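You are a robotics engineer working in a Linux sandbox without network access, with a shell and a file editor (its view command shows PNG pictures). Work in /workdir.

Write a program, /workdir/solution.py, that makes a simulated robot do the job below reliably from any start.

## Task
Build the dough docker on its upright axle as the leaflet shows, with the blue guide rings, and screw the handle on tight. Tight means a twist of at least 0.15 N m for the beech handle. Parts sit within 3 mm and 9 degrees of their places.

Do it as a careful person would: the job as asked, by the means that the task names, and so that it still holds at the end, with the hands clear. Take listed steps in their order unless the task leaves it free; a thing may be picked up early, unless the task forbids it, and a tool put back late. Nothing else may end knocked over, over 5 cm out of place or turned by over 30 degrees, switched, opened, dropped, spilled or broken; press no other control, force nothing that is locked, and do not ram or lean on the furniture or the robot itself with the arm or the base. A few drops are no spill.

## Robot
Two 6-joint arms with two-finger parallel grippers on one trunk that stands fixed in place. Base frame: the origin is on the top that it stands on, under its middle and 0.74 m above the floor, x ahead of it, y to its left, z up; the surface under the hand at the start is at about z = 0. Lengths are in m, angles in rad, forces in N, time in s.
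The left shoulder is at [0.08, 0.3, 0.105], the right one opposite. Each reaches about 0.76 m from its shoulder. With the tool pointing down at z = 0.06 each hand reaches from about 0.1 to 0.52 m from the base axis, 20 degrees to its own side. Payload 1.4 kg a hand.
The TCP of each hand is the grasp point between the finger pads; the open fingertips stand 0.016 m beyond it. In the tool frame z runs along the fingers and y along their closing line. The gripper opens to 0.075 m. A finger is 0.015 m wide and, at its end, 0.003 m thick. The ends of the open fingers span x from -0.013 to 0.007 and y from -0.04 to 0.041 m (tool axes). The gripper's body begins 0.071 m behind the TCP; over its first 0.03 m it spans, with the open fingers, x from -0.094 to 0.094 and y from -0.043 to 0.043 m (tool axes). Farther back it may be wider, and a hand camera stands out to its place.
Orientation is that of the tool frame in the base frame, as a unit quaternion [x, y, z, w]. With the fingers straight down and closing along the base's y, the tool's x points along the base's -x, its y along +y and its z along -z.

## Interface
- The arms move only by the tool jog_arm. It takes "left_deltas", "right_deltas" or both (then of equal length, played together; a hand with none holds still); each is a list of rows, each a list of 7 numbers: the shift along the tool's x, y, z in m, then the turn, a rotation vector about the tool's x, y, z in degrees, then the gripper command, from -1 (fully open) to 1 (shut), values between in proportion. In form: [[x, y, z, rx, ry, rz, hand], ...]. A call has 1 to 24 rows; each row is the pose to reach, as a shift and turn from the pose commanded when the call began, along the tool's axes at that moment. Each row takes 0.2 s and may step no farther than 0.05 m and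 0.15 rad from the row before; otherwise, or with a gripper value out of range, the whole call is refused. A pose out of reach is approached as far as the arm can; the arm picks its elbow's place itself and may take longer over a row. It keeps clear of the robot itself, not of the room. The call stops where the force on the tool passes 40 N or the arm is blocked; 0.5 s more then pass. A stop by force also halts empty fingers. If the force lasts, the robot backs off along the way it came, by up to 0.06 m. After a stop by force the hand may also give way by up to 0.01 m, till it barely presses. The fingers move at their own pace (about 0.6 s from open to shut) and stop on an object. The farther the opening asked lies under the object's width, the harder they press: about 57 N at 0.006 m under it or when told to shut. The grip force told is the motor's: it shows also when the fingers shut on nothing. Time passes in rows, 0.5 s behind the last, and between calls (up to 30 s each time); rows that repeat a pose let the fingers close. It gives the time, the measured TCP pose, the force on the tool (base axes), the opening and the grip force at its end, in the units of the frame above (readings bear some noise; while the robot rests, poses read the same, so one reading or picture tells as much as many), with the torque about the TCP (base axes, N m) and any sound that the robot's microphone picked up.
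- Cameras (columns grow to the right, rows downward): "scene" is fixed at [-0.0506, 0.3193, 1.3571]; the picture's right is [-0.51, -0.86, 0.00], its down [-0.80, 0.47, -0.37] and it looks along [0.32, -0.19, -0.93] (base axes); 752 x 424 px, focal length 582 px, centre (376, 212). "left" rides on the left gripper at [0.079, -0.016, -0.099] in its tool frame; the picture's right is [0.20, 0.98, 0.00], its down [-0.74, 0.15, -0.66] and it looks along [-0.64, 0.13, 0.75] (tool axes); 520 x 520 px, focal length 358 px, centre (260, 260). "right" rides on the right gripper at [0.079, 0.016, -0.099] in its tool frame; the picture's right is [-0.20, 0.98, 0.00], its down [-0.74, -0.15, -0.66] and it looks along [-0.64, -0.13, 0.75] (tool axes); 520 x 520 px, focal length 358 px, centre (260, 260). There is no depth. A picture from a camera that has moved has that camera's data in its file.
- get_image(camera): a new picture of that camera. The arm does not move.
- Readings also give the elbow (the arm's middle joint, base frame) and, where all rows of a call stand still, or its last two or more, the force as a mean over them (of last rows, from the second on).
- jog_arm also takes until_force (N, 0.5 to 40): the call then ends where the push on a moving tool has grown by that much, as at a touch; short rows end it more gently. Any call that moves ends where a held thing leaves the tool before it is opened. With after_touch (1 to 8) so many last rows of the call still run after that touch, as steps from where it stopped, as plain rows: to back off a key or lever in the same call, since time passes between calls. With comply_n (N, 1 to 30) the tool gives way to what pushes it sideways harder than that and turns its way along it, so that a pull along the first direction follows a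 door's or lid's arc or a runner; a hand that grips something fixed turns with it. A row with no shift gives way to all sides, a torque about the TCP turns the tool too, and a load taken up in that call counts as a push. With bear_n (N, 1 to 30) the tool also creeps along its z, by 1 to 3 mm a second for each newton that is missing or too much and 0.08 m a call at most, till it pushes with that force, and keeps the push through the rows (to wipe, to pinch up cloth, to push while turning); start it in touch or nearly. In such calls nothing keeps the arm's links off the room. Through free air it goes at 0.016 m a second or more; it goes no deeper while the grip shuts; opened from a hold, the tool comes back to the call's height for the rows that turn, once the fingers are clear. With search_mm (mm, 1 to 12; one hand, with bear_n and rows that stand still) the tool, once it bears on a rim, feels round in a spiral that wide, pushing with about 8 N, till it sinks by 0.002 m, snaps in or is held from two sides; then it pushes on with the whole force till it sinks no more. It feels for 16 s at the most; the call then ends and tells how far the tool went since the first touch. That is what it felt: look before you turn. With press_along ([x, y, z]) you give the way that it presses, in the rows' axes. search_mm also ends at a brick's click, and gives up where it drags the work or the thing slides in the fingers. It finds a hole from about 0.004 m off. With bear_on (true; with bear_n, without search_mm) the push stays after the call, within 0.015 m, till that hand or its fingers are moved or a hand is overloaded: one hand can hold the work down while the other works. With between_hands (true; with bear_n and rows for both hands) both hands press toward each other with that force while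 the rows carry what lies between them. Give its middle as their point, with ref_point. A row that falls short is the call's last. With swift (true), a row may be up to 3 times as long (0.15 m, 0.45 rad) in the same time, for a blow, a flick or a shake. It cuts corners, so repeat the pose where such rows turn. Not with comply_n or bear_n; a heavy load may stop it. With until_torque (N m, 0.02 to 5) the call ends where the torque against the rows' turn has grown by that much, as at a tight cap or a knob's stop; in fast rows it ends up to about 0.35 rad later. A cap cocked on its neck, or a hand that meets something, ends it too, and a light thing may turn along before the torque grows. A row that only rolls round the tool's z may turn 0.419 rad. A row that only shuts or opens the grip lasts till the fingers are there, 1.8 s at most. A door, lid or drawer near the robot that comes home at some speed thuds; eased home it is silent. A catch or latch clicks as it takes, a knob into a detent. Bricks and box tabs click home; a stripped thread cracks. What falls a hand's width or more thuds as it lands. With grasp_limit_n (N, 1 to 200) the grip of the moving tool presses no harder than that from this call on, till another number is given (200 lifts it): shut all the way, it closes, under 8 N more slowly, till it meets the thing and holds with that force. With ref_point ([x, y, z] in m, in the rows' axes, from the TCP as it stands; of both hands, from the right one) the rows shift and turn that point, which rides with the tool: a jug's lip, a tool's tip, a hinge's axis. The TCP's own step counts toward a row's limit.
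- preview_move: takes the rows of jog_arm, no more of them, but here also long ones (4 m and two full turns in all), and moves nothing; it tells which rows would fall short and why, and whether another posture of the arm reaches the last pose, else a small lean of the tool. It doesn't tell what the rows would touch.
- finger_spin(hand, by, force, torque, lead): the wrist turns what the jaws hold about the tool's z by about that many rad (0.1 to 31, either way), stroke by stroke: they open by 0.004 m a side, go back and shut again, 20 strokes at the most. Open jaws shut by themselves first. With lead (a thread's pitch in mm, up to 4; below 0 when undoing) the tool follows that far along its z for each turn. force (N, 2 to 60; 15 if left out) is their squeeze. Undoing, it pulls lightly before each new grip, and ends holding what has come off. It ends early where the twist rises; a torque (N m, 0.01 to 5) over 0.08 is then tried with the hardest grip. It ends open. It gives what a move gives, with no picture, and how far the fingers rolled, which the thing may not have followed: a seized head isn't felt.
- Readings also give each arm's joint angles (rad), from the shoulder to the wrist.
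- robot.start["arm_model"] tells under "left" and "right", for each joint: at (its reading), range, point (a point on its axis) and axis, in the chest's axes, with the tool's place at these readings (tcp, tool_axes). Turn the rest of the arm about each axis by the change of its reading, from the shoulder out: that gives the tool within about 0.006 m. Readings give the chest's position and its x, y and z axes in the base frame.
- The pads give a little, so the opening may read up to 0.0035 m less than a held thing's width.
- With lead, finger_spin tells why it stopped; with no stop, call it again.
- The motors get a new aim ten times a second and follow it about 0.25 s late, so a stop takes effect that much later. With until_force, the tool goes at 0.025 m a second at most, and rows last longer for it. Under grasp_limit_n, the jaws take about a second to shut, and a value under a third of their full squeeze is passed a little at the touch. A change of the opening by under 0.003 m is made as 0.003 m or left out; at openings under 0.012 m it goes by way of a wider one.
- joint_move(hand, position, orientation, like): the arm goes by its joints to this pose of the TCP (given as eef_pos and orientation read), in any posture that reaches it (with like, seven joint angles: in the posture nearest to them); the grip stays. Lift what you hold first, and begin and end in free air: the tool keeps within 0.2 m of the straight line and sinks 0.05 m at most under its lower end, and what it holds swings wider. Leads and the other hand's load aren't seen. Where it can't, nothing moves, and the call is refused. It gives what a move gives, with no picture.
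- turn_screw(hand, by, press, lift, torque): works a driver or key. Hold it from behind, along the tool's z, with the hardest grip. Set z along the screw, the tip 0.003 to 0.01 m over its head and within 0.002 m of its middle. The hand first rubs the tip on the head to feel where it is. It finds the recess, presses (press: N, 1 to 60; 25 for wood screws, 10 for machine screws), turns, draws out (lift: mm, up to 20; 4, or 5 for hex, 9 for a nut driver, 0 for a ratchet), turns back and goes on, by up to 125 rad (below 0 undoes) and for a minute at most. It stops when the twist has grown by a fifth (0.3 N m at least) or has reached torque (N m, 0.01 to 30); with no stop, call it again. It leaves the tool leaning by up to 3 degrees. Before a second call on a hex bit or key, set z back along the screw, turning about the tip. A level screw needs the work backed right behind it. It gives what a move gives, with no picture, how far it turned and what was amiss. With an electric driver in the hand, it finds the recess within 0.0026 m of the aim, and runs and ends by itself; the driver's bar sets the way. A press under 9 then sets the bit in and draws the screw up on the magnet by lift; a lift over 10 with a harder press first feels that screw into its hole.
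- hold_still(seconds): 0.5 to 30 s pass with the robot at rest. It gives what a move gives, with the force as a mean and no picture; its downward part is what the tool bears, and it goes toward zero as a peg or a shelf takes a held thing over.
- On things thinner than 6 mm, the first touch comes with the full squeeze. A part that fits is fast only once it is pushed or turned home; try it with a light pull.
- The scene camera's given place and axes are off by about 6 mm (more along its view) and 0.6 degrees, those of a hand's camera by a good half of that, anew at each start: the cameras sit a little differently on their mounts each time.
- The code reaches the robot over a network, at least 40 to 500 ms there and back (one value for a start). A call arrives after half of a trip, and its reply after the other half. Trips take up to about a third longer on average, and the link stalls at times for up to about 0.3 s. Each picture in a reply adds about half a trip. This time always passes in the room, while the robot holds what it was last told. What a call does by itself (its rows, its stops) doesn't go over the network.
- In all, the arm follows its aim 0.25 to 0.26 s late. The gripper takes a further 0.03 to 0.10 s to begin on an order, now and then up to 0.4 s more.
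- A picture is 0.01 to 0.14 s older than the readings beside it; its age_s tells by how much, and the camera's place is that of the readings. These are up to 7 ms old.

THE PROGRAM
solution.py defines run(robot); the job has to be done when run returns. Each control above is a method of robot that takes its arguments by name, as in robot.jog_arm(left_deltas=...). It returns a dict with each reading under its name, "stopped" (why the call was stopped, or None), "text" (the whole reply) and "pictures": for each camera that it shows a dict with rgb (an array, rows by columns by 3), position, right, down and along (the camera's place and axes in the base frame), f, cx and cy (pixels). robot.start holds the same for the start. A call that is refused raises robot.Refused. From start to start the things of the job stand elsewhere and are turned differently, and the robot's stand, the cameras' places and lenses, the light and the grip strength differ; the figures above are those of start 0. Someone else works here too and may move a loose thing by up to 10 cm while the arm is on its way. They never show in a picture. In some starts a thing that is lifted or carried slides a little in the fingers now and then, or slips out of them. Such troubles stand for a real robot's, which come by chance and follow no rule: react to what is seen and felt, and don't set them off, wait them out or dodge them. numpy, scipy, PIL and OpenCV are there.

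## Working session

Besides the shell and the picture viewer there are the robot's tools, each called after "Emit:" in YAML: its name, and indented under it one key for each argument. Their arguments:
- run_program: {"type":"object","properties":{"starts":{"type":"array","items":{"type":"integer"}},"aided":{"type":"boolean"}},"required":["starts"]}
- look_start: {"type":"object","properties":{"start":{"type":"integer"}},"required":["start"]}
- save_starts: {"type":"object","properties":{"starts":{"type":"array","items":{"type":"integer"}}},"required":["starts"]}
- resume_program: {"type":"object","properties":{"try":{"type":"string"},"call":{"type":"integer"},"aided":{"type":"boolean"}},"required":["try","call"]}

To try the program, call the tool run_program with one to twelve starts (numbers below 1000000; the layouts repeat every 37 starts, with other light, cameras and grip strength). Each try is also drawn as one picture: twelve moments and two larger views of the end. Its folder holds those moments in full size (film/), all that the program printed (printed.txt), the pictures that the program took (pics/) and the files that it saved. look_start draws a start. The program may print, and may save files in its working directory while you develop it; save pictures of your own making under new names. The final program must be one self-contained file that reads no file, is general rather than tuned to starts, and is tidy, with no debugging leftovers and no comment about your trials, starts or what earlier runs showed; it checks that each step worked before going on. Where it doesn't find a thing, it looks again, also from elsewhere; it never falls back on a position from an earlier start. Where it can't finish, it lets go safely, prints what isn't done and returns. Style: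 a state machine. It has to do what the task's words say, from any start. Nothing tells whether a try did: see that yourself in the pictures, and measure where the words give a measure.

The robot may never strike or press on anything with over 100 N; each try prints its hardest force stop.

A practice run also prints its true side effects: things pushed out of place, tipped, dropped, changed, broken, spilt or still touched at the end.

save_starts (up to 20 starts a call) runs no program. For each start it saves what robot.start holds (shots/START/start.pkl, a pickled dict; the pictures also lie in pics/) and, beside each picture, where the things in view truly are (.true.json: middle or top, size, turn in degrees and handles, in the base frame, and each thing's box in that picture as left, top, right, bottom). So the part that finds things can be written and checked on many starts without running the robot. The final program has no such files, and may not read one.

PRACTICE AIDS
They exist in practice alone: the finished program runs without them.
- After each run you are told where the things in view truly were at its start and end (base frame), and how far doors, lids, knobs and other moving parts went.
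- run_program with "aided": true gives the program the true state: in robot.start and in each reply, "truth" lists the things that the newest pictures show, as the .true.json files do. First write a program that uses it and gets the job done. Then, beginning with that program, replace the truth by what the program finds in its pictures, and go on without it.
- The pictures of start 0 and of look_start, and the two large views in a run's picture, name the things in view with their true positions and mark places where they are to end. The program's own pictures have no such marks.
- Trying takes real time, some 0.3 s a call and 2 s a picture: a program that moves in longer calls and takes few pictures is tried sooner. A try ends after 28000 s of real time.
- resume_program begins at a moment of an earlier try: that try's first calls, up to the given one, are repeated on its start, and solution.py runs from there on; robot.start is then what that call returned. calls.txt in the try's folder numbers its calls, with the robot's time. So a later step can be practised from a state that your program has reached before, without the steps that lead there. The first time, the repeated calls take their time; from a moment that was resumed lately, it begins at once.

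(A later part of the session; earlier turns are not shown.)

```bash
cd /workdir/dev; wc -l src/*; cat src/5_plan.py
```

```text
  107 src/1_base.py
  305 src/2_vision.py
  291 src/3_arm.py
  406 src/4_world.py
  208 src/5_plan.py
  472 src/6_job.py
 1789 total


# ---------------------------------------------------------------- choosing grasps

# How a part sits in the hand: the middle of its lower face in the tool frame, and the lean that sets it upright.
Hold = namedtuple("Hold", "point lean")
# A grasp is a row (turn, lean, tilt). yaw is the hand's heading at the axle; without one, place is
# the (x, y, turn) to which the part must be moved first.
Plan = namedtuple("Plan", "cost arm thing grasp yaw place")

DISC_GRASPS = grid(np.arange(0, 360, 6), [-36, -24, -12, 0, 8, 15, 24, 30, 33, 36, 39, 42, 45], [0]) * DEG
HANDLE_GRASPS = grid([0, 180, -20, 20, 160, 200, -40, 40, 140, 220], np.arange(-45, 46, 5), [-14, -7, 0, 7, 14]) * DEG
ABOVE = 0.05


def opening_for(thing):
    return OPENING if thing.kind == "handle" else thing.span + 0.018


def skew(thing, grasp):
    """The angle by which the closing jaws swing the handle round on the table."""
    return (thing.kind == "handle") * wrap(2 * grasp[..., 0]) / 2


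def grasp_pose(thing, grasp, centre=None):
    """The tool's pose with the part between the pads and the fingertips just clear of the table."""
    centre = thing.centre if centre is None else centre
    turn, lean, tilt = np.moveaxis(grasp, -1, 0)
    rotation = rot(tilt[..., None] * heading(thing.yaw + turn)) @ leaning(thing.yaw + turn, lean)
    handle = thing.kind == "handle"
    position = centre + handle * 0.008 * thing.axis - (not handle) * 0.0065 * np.sin(lean)[..., None] * rotation[..., 0]
    lowest = position[..., 2] + abs(rotation[..., 2, :]) @ [-0.0067, -opening_for(thing) / 2 - 0.003, -0.016]
    floor = centre[2] - thing.height / 2 + (0.003 if handle else 0.0013)
    return position + ((floor - lowest) / rotation[..., 2, 2])[..., None] * rotation[..., 2], rotation


def hold_of(thing, centre, pose):
    """The hold on a part with a given middle; the jaws centre it along their closing line."""
    position, rotation = pose
    across, _, along = -thing.axis @ rotation
    return Hold((centre - thing.axis * thing.length / 2 - position) @ rotation * [1, 0, 1], np.arctan2(across, along))


def upright(hold):
    """The part's axis in the tool frame."""
    return -np.array([np.sin(hold.lean), 0, np.cos(hold.lean)])


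def over(point, hold, yaw):
    """The tool's pose that holds a part upright with its lower face at a point."""
    rotation = leaning(yaw, hold.lean)
    return point - rotation @ hold.point, rotation


def shifted(pose, thing, places):
    """The tool's poses after it has moved a part to places (x, y, turn)."""
    turns = rot(places[..., 2:] * UP)
    return apply(turns, pose[0] - thing.centre * [1, 1, 0]) + places * [1, 1, 0], turns @ pose[1]


def raised(pose):
    return pose[0] + ABOVE * UP, pose[1]


class Planner:
    """Finds grasps by which a part can be taken from the table and set on the axle."""

    def __init__(self, world):
        self.world, self.yaws = world, {}
        self.arms, self.builders, self.blocked = [], [], []
        self.room = 0.002

    def plan(self, todo, working):
        """The next move towards mounting the first of the parts still to do, or None."""
        parts = [thing for thing in self.world.things
                 if thing.present and thing.kind in todo and norm(thing.xy - self.world.stand) < 0.5]
        return next(filter(None, self.options(sorted(parts, key=lambda thing: -thing.support), todo, working)), None)

    def options(self, parts, todo, working):
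        """Yields plans, the most wanted first, and None for those that do not work out."""
        wanted = [thing for thing in parts if thing.kind == todo[0]]
        likely = [thing for thing in wanted[:todo.count(todo[0])] if thing.sure]
        self.room = 0.002
        for thing in parts:
            if thing.sure and self.shut_in(thing, parts):
                yield self.detour(thing)
        for things in (likely, wanted[len(likely):]):
            for self.room in (0.002, -0.004):
                plans = [plan for arm in self.builders for thing in things if (plan := self.direct(arm, thing))]
                yield min(plans, key=lambda plan: plan.cost + (plan.arm is not working), default=None)
                yield from map(self.detour, things)
                for thing in things:
                    for other in parts:
                        if other is not thing and norm(other.xy - thing.xy) < 0.1 and self.can_grip(thing, other):
                            yield self.detour(other)

    def can_grip(self, thing, *but):
        return any(len(self.grasps(arm, thing, *but)[0]) for arm in self.arms)

    def shut_in(self, thing, parts):
        """Whether the finished stack would leave too little room to grip a part."""
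        if norm(thing.xy - self.world.stand) > 0.13:
            return False
        seat, room = self.world.seat, self.room
        self.world.seat, self.room = SHOULDER_Z, 0.004
        found = self.can_grip(thing, *parts)
        self.world.seat, self.room = seat, room
        return not found

    def block(self, arm, pose):
        """Makes a pose at which something did not work an arm's last choice, and in the end no choice."""
        self.blocked.append((arm, arm.angles(*pose)))

    def gaps(self, arm, pose, thing, *but):
        """The room round the open hand on its way down to poses at the table."""
        low, high = arm.angles(*pose), arm.angles(*raised(pose))
        gaps = np.min([self.world.clearance(arm, angles, but=(thing, "table", *but), opening=opening_for(thing), load=NO_LOAD)
                       for angles in (low, high)], 0)
        for other, angles in self.blocked:
            again = (other is arm) & (norm(low - angles) < 0.35)
            gaps[again] = np.minimum(gaps[again], 0.001) - 0.002
        return gaps

    def axle_yaw(self, arm, kind, hold):
        """The heading nearest to the arm's own at which it can bring a part over the axle and down, or NaN."""
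        key = arm.side, kind == "handle", round(hold.lean / DEG)
        if key not in self.yaws:
            tip = np.append(self.world.stand, TIP_Z)
            yaws = azimuth(tip - arm.base) + np.array(sorted(range(-60, 61, 10), key=abs)) * DEG
            poses = [over(tip + height * UP, hold, yaws) for height in (ABOVE, 0, -0.015 if kind == "handle" else -0.075)]
            gaps = np.min([self.world.clearance(arm, arm.angles(*pose), but=("axle",), opening=OPENING, load=NO_LOAD)
                           for pose in poses], 0)
            self.yaws[key] = yaws[np.argmax(gaps > 0.012)] if gaps.max() > 0.012 else np.nan
        return self.yaws[key]

    def grasps(self, arm, thing, *but):
        """The grasps that have room, the best first, and their costs."""
        grasps = HANDLE_GRASPS if thing.kind == "handle" else DISC_GRASPS
        pose = grasp_pose(thing, grasps)
        gaps, angles = self.gaps(arm, pose, thing, *but), arm.angles(*pose)
        usual = -10 * DEG if thing.kind == "handle" else 33 * DEG
        costs = (-np.minimum(gaps, 0.014) / 0.003 - np.minimum(gaps, 0.004) / 0.001 + abs(grasps[:, 1] - usual) * 2.5
                 + abs(grasps[:, 2]) * 5 + abs(skew(thing, grasps)) * 8
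                 + abs(angles[:, 4]) - np.minimum(arm.links.margin(angles), 0.15) * 10)
        order = [index for index in np.argsort(costs) if gaps[index] > self.room]
        return grasps[order], costs[order]

    def direct(self, arm, thing, *but):
        """The best plan to take a part straight to the axle, or None."""
        for grasp, cost in zip(*self.grasps(arm, thing, *but)):
            if abs(skew(thing, grasp)) > 0.01:
                continue
            yaw = self.axle_yaw(arm, thing.kind, hold_of(thing, thing.centre, grasp_pose(thing, grasp)))
            if np.isfinite(yaw):
                return Plan(cost, arm, thing, grasp, yaw, None)
        return None

    def places(self, arm, thing, pose):
        """Free places (x, y, turn) where a part gripped in a pose can be laid, those handiest for building first."""
        base = self.builders[0].base
        cells = grid(np.arange(0.1, 0.6, 0.03), np.arange(-0.45, 0.75, 0.03), [thing.height / 2])
        room = self.world.distances(cells, but=(thing, "table")) - max(thing.span, thing.length) / 2
        costs = abs(norm(cells - base) - 0.33) / 0.05 + norm(cells - thing.centre) / 0.3 - np.minimum(room, 0.06) / 0.015
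        near = (norm(cells - arm.base) < 0.58) & (norm(cells[:, :2] - self.world.stand) < 0.4)
        best = [index for index in np.argsort(costs) if room[index] > 0.018 and near[index]][:90]
        turns = np.arange(-180, 180, 20) * DEG
        places = (cells[best, None] * [1, 1, 0] + turns[:, None] * UP).reshape(-1, 3)
        costs = np.repeat(costs[best], len(turns)) + 0.2 * abs(places[:, 2])
        if thing.kind == "handle":
            costs += 3 * np.maximum(abs(wrap(thing.yaw + places[:, 2] - azimuth(places - base))) - 1, 0)
        gaps = self.gaps(arm, shifted(pose, thing, places), thing) if best else costs
        return places[[index for index in np.argsort(costs) if gaps[index] > 0.01]]

    def detour(self, thing):
        """A plan to move a part to where it can be taken to the axle, or else at least nearer to that."""
        options = [(cost, arm, grasp) for arm in self.arms for grasp, cost in zip(*self.grasps(arm, thing))]
        options.sort(key=lambda option: option[0])
        fallback = None
        for cost, arm, grasp in options[::max(len(options) // 8, 1)]:
            for place in self.places(arm, thing, grasp_pose(thing, grasp))[:60:5]:
                fallback = fallback or Plan(cost, arm, thing, grasp, None, place)
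                moved = Thing(thing.kind, place[:2], thing.yaw + skew(thing, grasp) + place[2])
                if any(self.direct(builder, moved, thing) for builder in self.builders):
                    return Plan(cost, arm, thing, grasp, None, place)
        return fallback

    def strokes(self, hold_point, middle, working):
        """The arm, lean, first heading and angle of the longest stroke that turns the handle by whole flats."""
        options = []
        for arm in sorted(self.builders, key=lambda arm: arm is not working):
            yaws = azimuth(middle - arm.base) + np.arange(90, -91, -5) * DEG
            for lean in np.arange(35, 101, 5) * DEG:
                poses = over(middle, Hold(hold_point, lean), yaws)
                angles = arm.angles(*poses)
                gaps, outside = (self.world.clearance(arm, at, but=("axle",), opening=0.06, load=NO_LOAD)
                                 for at in (angles, arm.angles(*raised(poses))))
                ease = np.minimum(np.minimum(gaps * 8, arm.links.margin(angles)), 0.3) - (lean < 44 * DEG) * 0.05
                for steps in (24, 12, 9):
                    for first in range(len(yaws) - steps):
                        span, entry = slice(first, first + steps + 1), outside[first + steps // 2]
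                        if ease[span].min() > 0.1 and entry > 0.008 and abs(np.diff(angles[span], axis=0)).max() < 0.3:
                            rating = steps + ease[span].min() + 0.1 * ease[span].mean()
                            options.append((rating, arm, lean, yaws[first], steps * 5 * DEG))
            if options and max(option[-1] for option in options) > 1:
                break
        if not options:
            raise Trouble("there is no room to turn the handle")
        return max(options, key=lambda option: option[0])[1:]
```

```bash
cd /workdir/dev; cat src/6_job.py
```

```text
# ---------------------------------------------------------------- the job

class State(Enum):
    SURVEY = auto()
    CALIBRATE = auto()
    ALIGN = auto()
    CHOOSE = auto()
    SEARCH = auto()
    PICK = auto()
    LAY = auto()
    MOUNT = auto()
    CHECK = auto()
    SCREW = auto()
    SLIP = auto()
    RECOVER = auto()
    FINISH = auto()
    RELEASE = auto()
    DONE = auto()


# Offsets (along the hand's heading, across it) at which a bore is tried on the axle's tip.
PECKS = 0.0016 * np.array([(0, 0), (-1, 0), (1, 0), (0, 1), (0, -1), (-2, 0), (2, 0), (1.2, 1), (-1.2, 1), (1.2, -1), (-1.2, -1),
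                           (-3, 0), (3, 0), (2.5, 1), (-2.5, 1), (2.5, -1), (-2.5, -1), (0, 2), (0, -2), (-4, 0), (4, 0)])
# Where the hand looks at the tip from: its turn from the mounting heading, how far behind and how far above the tip.
TIP_LOOKS = [(40 * DEG, 0.025, 0.035), (-40 * DEG, 0.025, 0.035), (0, 0.03, 0.055), (0, 0, 0.03), (65 * DEG, 0.03, 0.045),
             (-65 * DEG, 0.03, 0.045), (20 * DEG, 0, 0.035), (-20 * DEG, 0, 0.035), (10 * DEG, 0.05, 0.04), (0, 0.015, 0.02)]


class Job:
    def __init__(self, robot):
        self.robot, self.world = robot, World(robot)
        self.planner = Planner(self.world)
        self.todo = STACK + ["handle", "screwing"]
        self.arm = self.plan = self.hold = self.gripped = self.lost_at = None
        self.threaded = False
        self.to_calibrate, self.to_align = [], []
        self.searches = self.search_start = self.setbacks = self.picks = 0

    def run(self, state=State.SURVEY):
        while state is not State.DONE:
            dbg("==", state.name, self.todo[:1])  #DBG
            try:
                state = getattr(self, state.name.lower())()
            except (Trouble, self.robot.Refused) as trouble:
                print(f"{state.name.lower()}: {trouble}")
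                dbg("TROUBLE", trouble)  #DBG
                state = self.after(state, trouble)
        print("Not done: " + ", ".join(self.todo) if self.todo else "The docker is built and its handle is tight.")

    def after(self, state, trouble):
        """The state that follows a trouble."""
        if state in (State.FINISH, State.RELEASE):
            return State.RELEASE if state is State.FINISH else State.DONE
        if isinstance(trouble, Slipped):
            return State.SLIP
        if state is State.PICK:
            self.planner.block(self.arm, grasp_pose(self.plan.thing, self.plan.grasp))
        self.setbacks += 1
        return State.RECOVER if self.setbacks < 8 else State.FINISH

    def use(self, arm):
        """Makes an arm the working one, once the other is out of the way."""
        if self.arm not in (None, arm):
            self.park(self.arm)
        self.arm = arm

    def park(self, arm):
        self.world.travel(arm, arm.rest)

    def progress(self):
        self.todo.pop(0)
        self.setbacks = self.picks = 0

    # -- looking round

    def survey(self):
        """Raises both arms out of the way and looks for the stand from above."""
        world = self.world
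        if not world.views:
            world.look(world.scene)
            for arm in world.arms:
                position, rotation = arm.pose
                side = np.cross(UP, heading(arm.read_angles[0]))
                arm.move(*[(position * [1, 1, 0] + z * UP, rot(-lean * DEG * side) @ rotation) for z, lean in ((0.17, 12), (0.32, 45))])
        for arm in world.arms:
            self.park(arm)
        world.look(world.scene)
        world.find_stand()
        if world.stand is not None:
            world.find_clutter()
        middle = np.array([0.35, 0.1]) if world.stand is None else world.stand
        self.to_calibrate = sorted(world.arms, key=lambda arm: norm(middle - arm.base[:2]) - 0.08 * arm.mirror[1])
        return State.CALIBRATE

    def unseen(self):
        """Whether any of the discs that are needed has not been seen well yet."""
        seen = [thing.kind for thing in self.world.things if thing.present and thing.sure]
        return any(seen.count(kind) < STACK.count(kind) for kind in STACK)

    def calibrate(self):
        """Has an arm look over the table, which finds the parts and calibrates the arm."""
        world, arm = self.world, self.to_calibrate[0]
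        self.use(arm)
        arm.grip(OPENING)
        for looks in (5, 4):
            for _ in range(looks):
                cells = table_cells(arm.base[:2] + [0.3, 0] if world.stand is None else world.stand, 0.42)
                things = [thing.centre for thing in world.things if thing.present]
                world.look_over(arm, np.vstack([cells, *things]), np.repeat([1.0, 12.0], [len(cells), len(things)]))
            world.calibrate(arm)
        if world.stand is None:
            raise Trouble("the axle's stand is not to be seen")
        sightings = [s for thing in world.things if len(thing.sightings) > 1 for s in thing.sightings if s.view.camera is arm]
        arm.calibrated = len(sightings) > 11 or not self.planner.arms
        dbg("things", arm.side, len(sightings), [(t.kind, len(t.sightings), t.xy.round(3).tolist()) for t in world.things if t.present], (arm.errors / arm.spread).round(1))  #DBG
        world.scene.calibrated = True
        world.weed()
        if arm.calibrated:
            self.planner.arms.append(arm)
            self.to_align.insert(0, arm)
            for _ in range(3):
                cells = table_cells(world.stand, 0.4, 0.02)
                cells = cells[~world.bare(cells) & (world.distances(cells, but=("table", "clutter")) > 0.015)]
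                if len(cells) and self.unseen():
                    world.look_over(arm, cells, 1 / (0.1 + norm(cells - arm.base)) ** 2)
        else:
            world.forget(arm)
        self.to_calibrate.pop(0)
        return State.CALIBRATE if self.to_calibrate else State.ALIGN

    def align(self):
        """Has an arm measure the axle's tip from round the pose in which it would bring the parts there."""
        world, planner, arm = self.world, self.planner, self.to_align[0]
        yaw = planner.axle_yaw(arm, "wheel", Hold(np.array([0.008, 0, 0.017]), 45 * DEG))
        if np.isfinite(yaw):
            self.use(arm)
            arm.grip(OPENING)
            for count, (turn, behind, above) in enumerate(TIP_LOOKS, 1):
                parts, leans = grid([1, 0.7, 0.4], np.array([36, 42, 48, 56]) * DEG).T
                yaws = yaw + turn * parts
                goals = arm.angles(np.append(world.stand, TIP_Z + above) - behind * heading(yaws), leaning(yaws, leans))
                with suppress(NoWay):
                    world.travel(arm, *goals[world.clearance(arm, goals) > 0.012][:3])
                    world.look(arm)
                if count >= 4 and count % 2 == 0 and world.find_tip(arm) > (3 if count < 8 else 2):
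                    planner.builders.insert(0, arm)
                    break
        self.to_align.pop(0)
        if self.to_align:
            return State.ALIGN
        world.find_stand()
        world.find_handle(world.views)
        world.find_clutter()
        planner.yaws.clear()
        dbg("builders", [a.side for a in planner.builders], [(t.kind, round(t.support), t.xy.round(3).tolist()) for t in world.things if t.present])  #DBG
        if not planner.builders:
            print("The axle's tip is not to be seen.")
        return State.CHOOSE if planner.builders else State.FINISH

    def search(self):
        """Looks for the next part again: first where it was lost, then everywhere and with each hand."""
        world, arms = self.world, self.planner.arms
        self.searches += 1
        if self.searches > 24:
            print(f"There is no {self.todo[0]} to be had.")
            return State.FINISH
        if self.searches == 1:
            self.search_start = len(world.views)
        if self.searches % 7 == 2:
            self.park(self.arm)
            world.look(world.scene)
        else:
            self.use(self.arm if self.searches < 5 else arms[(self.searches - 5) // 5 % len(arms)])
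            self.arm.grip(OPENING)
            near = self.lost_at is not None and self.searches < 5
            cells = table_cells(self.lost_at, 0.13) if near else table_cells(world.stand, 0.5)
            world.look_over(self.arm, cells, since=self.search_start)
        if self.todo[0] == "handle":
            world.find_handle(world.views[self.search_start:])
        world.find_clutter()
        return State.CHOOSE

    # -- fetching a part

    def choose(self):
        """Chooses the next part, the arm for it and its grasp."""
        self.world.thin_out()
        self.plan = plan = self.planner.plan(self.todo, self.arm)
        if plan is None:
            return State.SEARCH
        dbg("plan", plan.arm.side, plan.thing.kind, plan.thing.xy, plan.grasp / DEG, round(plan.cost, 1), plan.yaw, plan.place)  #DBG
        self.picks += 1
        if self.picks > 20:
            print(f"The {self.todo[0]} cannot be brought to the axle.")
            return State.FINISH
        self.use(plan.arm)
        return State.PICK

    def lose(self, thing, where):
        thing.present, self.lost_at = False, where[:2]
        dbg("LOST", thing.kind, where)  #DBG

    def locate(self, thing):
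        """The part's middle as a close picture shows it, or None if it is not where it was thought to be."""
        view = self.world.look(self.arm)
        if thing.kind == "handle":
            shares = [view.share(colour, points @ rot(thing.yaw * UP).T + np.append(thing.xy, 0))[0] for colour, points in HANDLE]
            dbg(" handle", np.round(shares, 1))  #DBG
            return thing.centre if min(shares[:2]) > 0.45 else None
        fit = fit_disc(view, thing.kind, thing.centre, np.eye(3, 6) * [[0.004], [0.004], [0.001]], (8, 4, 2, 1.5))
        dbg(" fit", ((fit.centre - thing.centre) * 1e3).round(1), fit.quality)  #DBG
        return fit.centre if thing.present and fit.quality > 0.33 and norm(fit.centre - thing.centre) < 0.008 else None

    def confirm_handle(self):
        """Looks at the handle afresh from two sides, and tells whether the plan still fits it."""
        world, known, first = self.world, self.plan.thing, len(self.world.views)
        for _ in range(2):
            world.look_over(self.arm, known.centre + circle(0.05), since=first)
        seen = world.find_handle(world.views[first:])
        if seen is None:
            self.lose(known, known.xy)
            return False
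        self.plan = self.plan._replace(thing=seen)
        return norm(seen.xy - known.xy) < 0.005 and abs(wrap(seen.yaw - known.yaw)) < 10 * DEG

    def descend(self, pose, heights, tolerance):
        """Comes down to a pose at the table."""
        arm = self.arm
        arm.sink(pose, heights)
        if 0.0025 < norm(arm.miss(pose)) < 0.007:
            arm.sink(pose, heights[-1:])
        if norm(arm.miss(pose)) > tolerance:
            self.planner.block(arm, pose)
            arm.trim = np.zeros(6)
            arm.move(raised(pose))
            raise Stopped(f"the {arm.side} hand does not get down to the table")

    def pick(self):
        """Comes down over the part, measuring it twice on the way, grips it and lifts it."""
        if self.plan.thing.kind == "handle" and not self.confirm_handle():
            return State.CHOOSE
        world, planner, (_, arm, thing, grasp, _, _) = self.world, self.planner, self.plan
        room = planner.gaps(arm, grasp_pose(thing, grasp[None]), thing)[0]
        hover, arm.opening = raised(grasp_pose(thing, grasp)), opening_for(thing)
        world.travel(arm, arm.angles(*hover))
        for last in (False, True):
            centre = self.locate(thing)
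            if centre is None:
                planner.block(arm, grasp_pose(thing, grasp))
                self.lose(thing, thing.xy)
            else:
                thing.xy = centre[:2]
            if centre is None or planner.gaps(arm, grasp_pose(thing, grasp[None]), thing)[0] < min(room, 0.003) - 0.004:
                arm.move(hover)
                return State.CHOOSE
            if not last:
                arm.sink(grasp_pose(thing, grasp, centre), [0.034, 0.02])
        self.descend(grasp_pose(thing, grasp, centre), [0.012, 0.005, 0.0], 0.005)
        arm.grip(0.0)
        dbg(" shut", arm.width)  #DBG
        if not arm.spans(thing.span):
            arm.grip(opening_for(thing))
            arm.move(hover)
            self.lose(thing, thing.xy)
            raise Trouble(f"the jaws missed the {thing.kind}")
        thing.yaw += skew(thing, grasp)
        self.gripped, self.hold, thing.present = arm.pose, hold_of(thing, centre, arm.pose), False
        self.searches, self.lost_at, self.threaded = 0, None, False
        stations = np.linspace(0, thing.length, 7)[1::2] if thing.kind == "handle" else [thing.length / 2]
        arm.load = np.array([[*(self.hold.point + upright(self.hold) * station), thing.span / 2 + 0.002] for station in stations])
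        arm.span = thing.span
        arm.move(raised(self.gripped), step=0.015)
        return State.LAY if self.plan.yaw is None else State.MOUNT

    def lay(self):
        """Lays the held part down on a free place."""
        world, arm, thing = self.world, self.arm, self.plan.thing
        planned = [] if self.plan.place is None else [self.plan.place]
        places = np.array([*planned, *self.planner.places(arm, thing, self.gripped)[:40:10], np.append(thing.xy, 0)])
        positions, rotations = shifted(self.gripped, thing, places)
        index = world.travel(arm, *arm.angles(positions + ABOVE * UP, rotations))
        self.descend((positions[index], rotations[index]), [0.025, 0.012, 0.005, 0.0005], 0.015)
        arm.grip(opening_for(thing))
        world.things.append(Thing(thing.kind, places[index, :2], thing.yaw + places[index, 2]))
        arm.move(raised((positions[index], rotations[index])))
        return State.CHOOSE

    def slip(self):
        """Goes on after a part has left the hand, onto the axle or onto the table."""
        if self.at_axle():
            self.let_go(self.arm.pose)
            return State.CHECK
        self.lose(self.plan.thing, self.arm.pose[0])
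        self.arm.grip(OPENING)
        return State.CHOOSE

    # -- building

    def on_axle(self, height, offset=(0, 0)):
        """The pose that holds the part's lower face at a height over the axle's tip."""
        point = np.append(self.world.tip.xy, TIP_Z + height) + rot(self.plan.yaw * UP) @ [*offset, 0]
        return over(point, self.hold, self.plan.yaw)

    def at_axle(self):
        """Whether the hand has brought its part right over the axle, or onto it."""
        position, rotation = self.arm.pose
        return self.plan.yaw is not None and norm((position + rotation @ self.hold.point)[:2] - self.world.tip.xy) < 0.015

    def peck(self, offset):
        """Lowers the part onto the tip with a light push, and tells how far below the tip it has got."""
        arm, pose = self.arm, self.on_axle(0, offset)
        arm.move(self.on_axle(0.018, offset), step=0.012)
        arm.sink(pose, [0.013, 0.008, 0.004], self.hold.point)
        arm.move(self.on_axle(-0.013, offset), step=0.004)
        dbg(" peck", offset * 1e3, (arm.miss(pose, self.hold.point) @ rot(self.plan.yaw * UP) * 1e3).round(1))  #DBG
        return arm.miss(pose, self.hold.point)[2]

    def mount(self):
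        """Brings the part over the axle, finds the tip with its bore and slides it on."""
        world, arm, thing = self.world, self.arm, self.plan.thing
        world.travel(arm, arm.angles(*self.on_axle(ABOVE)), arm.angles(*self.on_axle(0.035)))
        arm.sink(self.on_axle(0), [0.035, 0.022], self.hold.point)
        view, tip, shift = world.picture(arm), np.append(world.tip.xy, TIP_Z), np.zeros(2)
        dbg_keep("hand", view, kind=thing.kind, hold=tuple(self.hold), pose=arm.bent(view.reading, arm.errors))  #DBG
        sighting = sight_tip(view, tip, min(TIP_Z - world.seat, 0.04), 0.004)
        if sighting:
            ray = view.ray(sighting.pixel)
            shift[1] = (view.position + ray * (ray @ (tip - view.position)) - tip) @ np.cross(UP, heading(self.plan.yaw))
        dbg(" tip", shift * 1e3, sighting and (sighting.pixel - view.project(tip)).round(1))  #DBG
        level = self.peck(shift + [0, 0.008]) if thing.kind == "handle" else 0.0
        for offset in PECKS + shift:
            depth = self.peck(offset) - level
            if thing.kind == "handle" and depth > 0.0035:
                resting = self.on_axle(-depth - level, offset)
                arm.move(resting)
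                self.let_go(resting)
                return State.CHECK
            if thing.kind != "handle" and depth > 0.006:
                low = self.on_axle(max(world.seat + 0.002 - TIP_Z, -0.07 - thing.length / 2), offset)
                arm.move(low, step=0.008)
                dbg(" low", (arm.miss(low) * 1e3).round(1))  #DBG
                if arm.miss(low)[2] > -0.007:
                    self.threaded = True
                    self.let_go(low)
                    return State.CHECK
        raise Trouble(f"the {thing.kind} does not go on the axle")

    def let_go(self, pose):
        """Opens the jaws at a pose on the axle, and lifts the hand off the handle."""
        self.arm.grip(max(opening_for(self.plan.thing), 0.06))
        if self.plan.thing.kind == "handle":
            self.arm.move(raised(pose), step=0.015)

    def check(self):
        """Looks whether the part is in its place; one that was felt to slide down the axle counts even if it is not seen."""
        world, arm, thing = self.world, self.arm, self.plan.thing
        if thing.kind == "handle":
            world.axle_top = TIP_Z + HANDLE_LENGTH
            dbg_keep("stands", world.picture(arm), tip=world.tip.xy)  #DBG
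            self.progress()
            return State.SCREW
        disc, seated = DISCS[thing.kind], False
        centre = np.append(world.tip.xy, world.seat + disc.height / 2)
        for height in (0.055, 0.04, 0.075):
            arm.move(self.on_axle(max(world.seat + height - TIP_Z, -0.075)), step=0.015)
            view = world.picture(arm)
            fit = fit_disc(view, thing.kind, centre, np.eye(3, 6) * [[0.001], [0.001], [0.002]], (6, 3, 2, 1.5))
            share = view.share(disc.colour, fit.centre + circle(0.8 * disc.radius, disc.height / 2, 24))[0]
            dbg(" seat", ((fit.centre - centre) * 1e3).round(1), fit.quality, share)  #DBG
            if seated := fit.quality > 0.5 and share > 0.15:
                break
        if seated or self.threaded:
            world.seat += disc.height
            self.progress()
        else:
            print(f"The {thing.kind} is not on the axle.")
            self.lose(thing, world.stand)
        arm.move(self.on_axle(ABOVE), step=0.02)
        return State.CHOOSE

    def screw(self):
        """Turns the handle in strokes till it is so tight that its corners force the jaws apart."""
        world = self.world
        middle, point = np.append(world.tip.xy, TIP_Z + 0.042), np.array([0, 0, 0.004])
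        arm, lean, first, stroke = self.planner.strokes(point, middle, self.arm)
        dbg("strokes", arm.side, lean / DEG, first / DEG, stroke / DEG)  #DBG

        def pose(angle, down=0.0):
            return over(middle - down * UP, Hold(point, lean), first - angle)

        def swing(start, end):
            arm.move(*[pose(angle) for angle in np.linspace(start, end, 25)])

        self.use(arm)
        arm.opening = 0.06
        world.travel(arm, arm.angles(*raised(pose(stroke / 2))))
        arm.move(pose(stroke / 2), step=0.015)
        angle, turned, twists, tight, there = stroke / 2, 0.0, [], False, True
        while not tight and turned < 9 * 2 * np.pi:
            swing(angle, 0)
            angle = 0
            arm.correct(pose(0), point)
            arm.move(pose(0))
            arm.grip(0.0, force=32)
            if not (there := arm.spans(HANDLE_FLATS)):
                break
            narrowest = arm.width
            row = [round(arm.width * 1e3, 1)]  #DBG
            for angle in np.arange(15 * DEG, stroke + 0.01, 15 * DEG):
                arm.move(*[pose(angle - back * DEG, 0.004) for back in (10, 5, 0)], turn=0.07)
                twists.append(arm.moment[2])
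                turned, narrowest = turned + 15 * DEG, min(narrowest, arm.width)
                hard = np.array(twists[-2:]) - np.median(twists) > 0.3
                row.append((round(arm.width * 1e3, 1), round(float(twists[-1]), 2)))  #DBG
                if tight := hard.all() or (hard[-1] and arm.width > narrowest + 0.0008):
                    break
            dbg(" stroke", round(turned / DEG), (arm.miss(pose(angle), point) * 1e3).round(1), row)  #DBG
            arm.grip(0.06)
        arm.grip(0.06)
        swing(angle, stroke / 2)
        arm.move(raised(pose(stroke / 2)), step=0.015)
        dbg_keep("screwed", world.picture(arm), tip=world.tip.xy)  #DBG
        if not there:
            self.todo.insert(0, "handle")
            self.lost_at, world.axle_top = world.stand, TIP_Z
            raise Trouble("the handle is not on the axle")
        if not tight:
            raise Trouble("the handle does not get tight")
        print(f"The handle took {turned / 2 / np.pi:.1f} turns and a twist of {twists[-1] - np.median(twists):.2f} N m.")
        self.progress()
        return State.FINISH

    # -- ending

    def clear(self):
        """Lifts a held part off the axle and lays it down, or opens an empty hand; then takes the hand away."""
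        arm = self.arm
        if arm is None:
            return
        if arm.span:
            if self.at_axle():
                arm.move(self.on_axle(0.035), step=0.012)
            self.plan = self.plan._replace(yaw=None, place=None)
            self.lay()
        arm.grip(max(arm.opening, 0.06) if self.todo[:1] == ["screwing"] else arm.opening or OPENING)
        self.park(arm)

    def recover(self):
        """Gets the hand clear after a setback, and takes the job up where it stands."""
        self.clear()
        if self.to_calibrate:
            return State.CALIBRATE
        if self.to_align:
            return State.ALIGN
        if not self.planner.builders:
            return State.SURVEY
        return State.SCREW if self.todo[0] == "screwing" else State.CHOOSE

    def finish(self):
        self.clear()
        return State.DONE

    def release(self):
        """Lets go where the hand is, when it cannot be taken away."""
        self.arm.grip(OPENING)
        return State.DONE


def run(robot):
    Job(robot).run()
```

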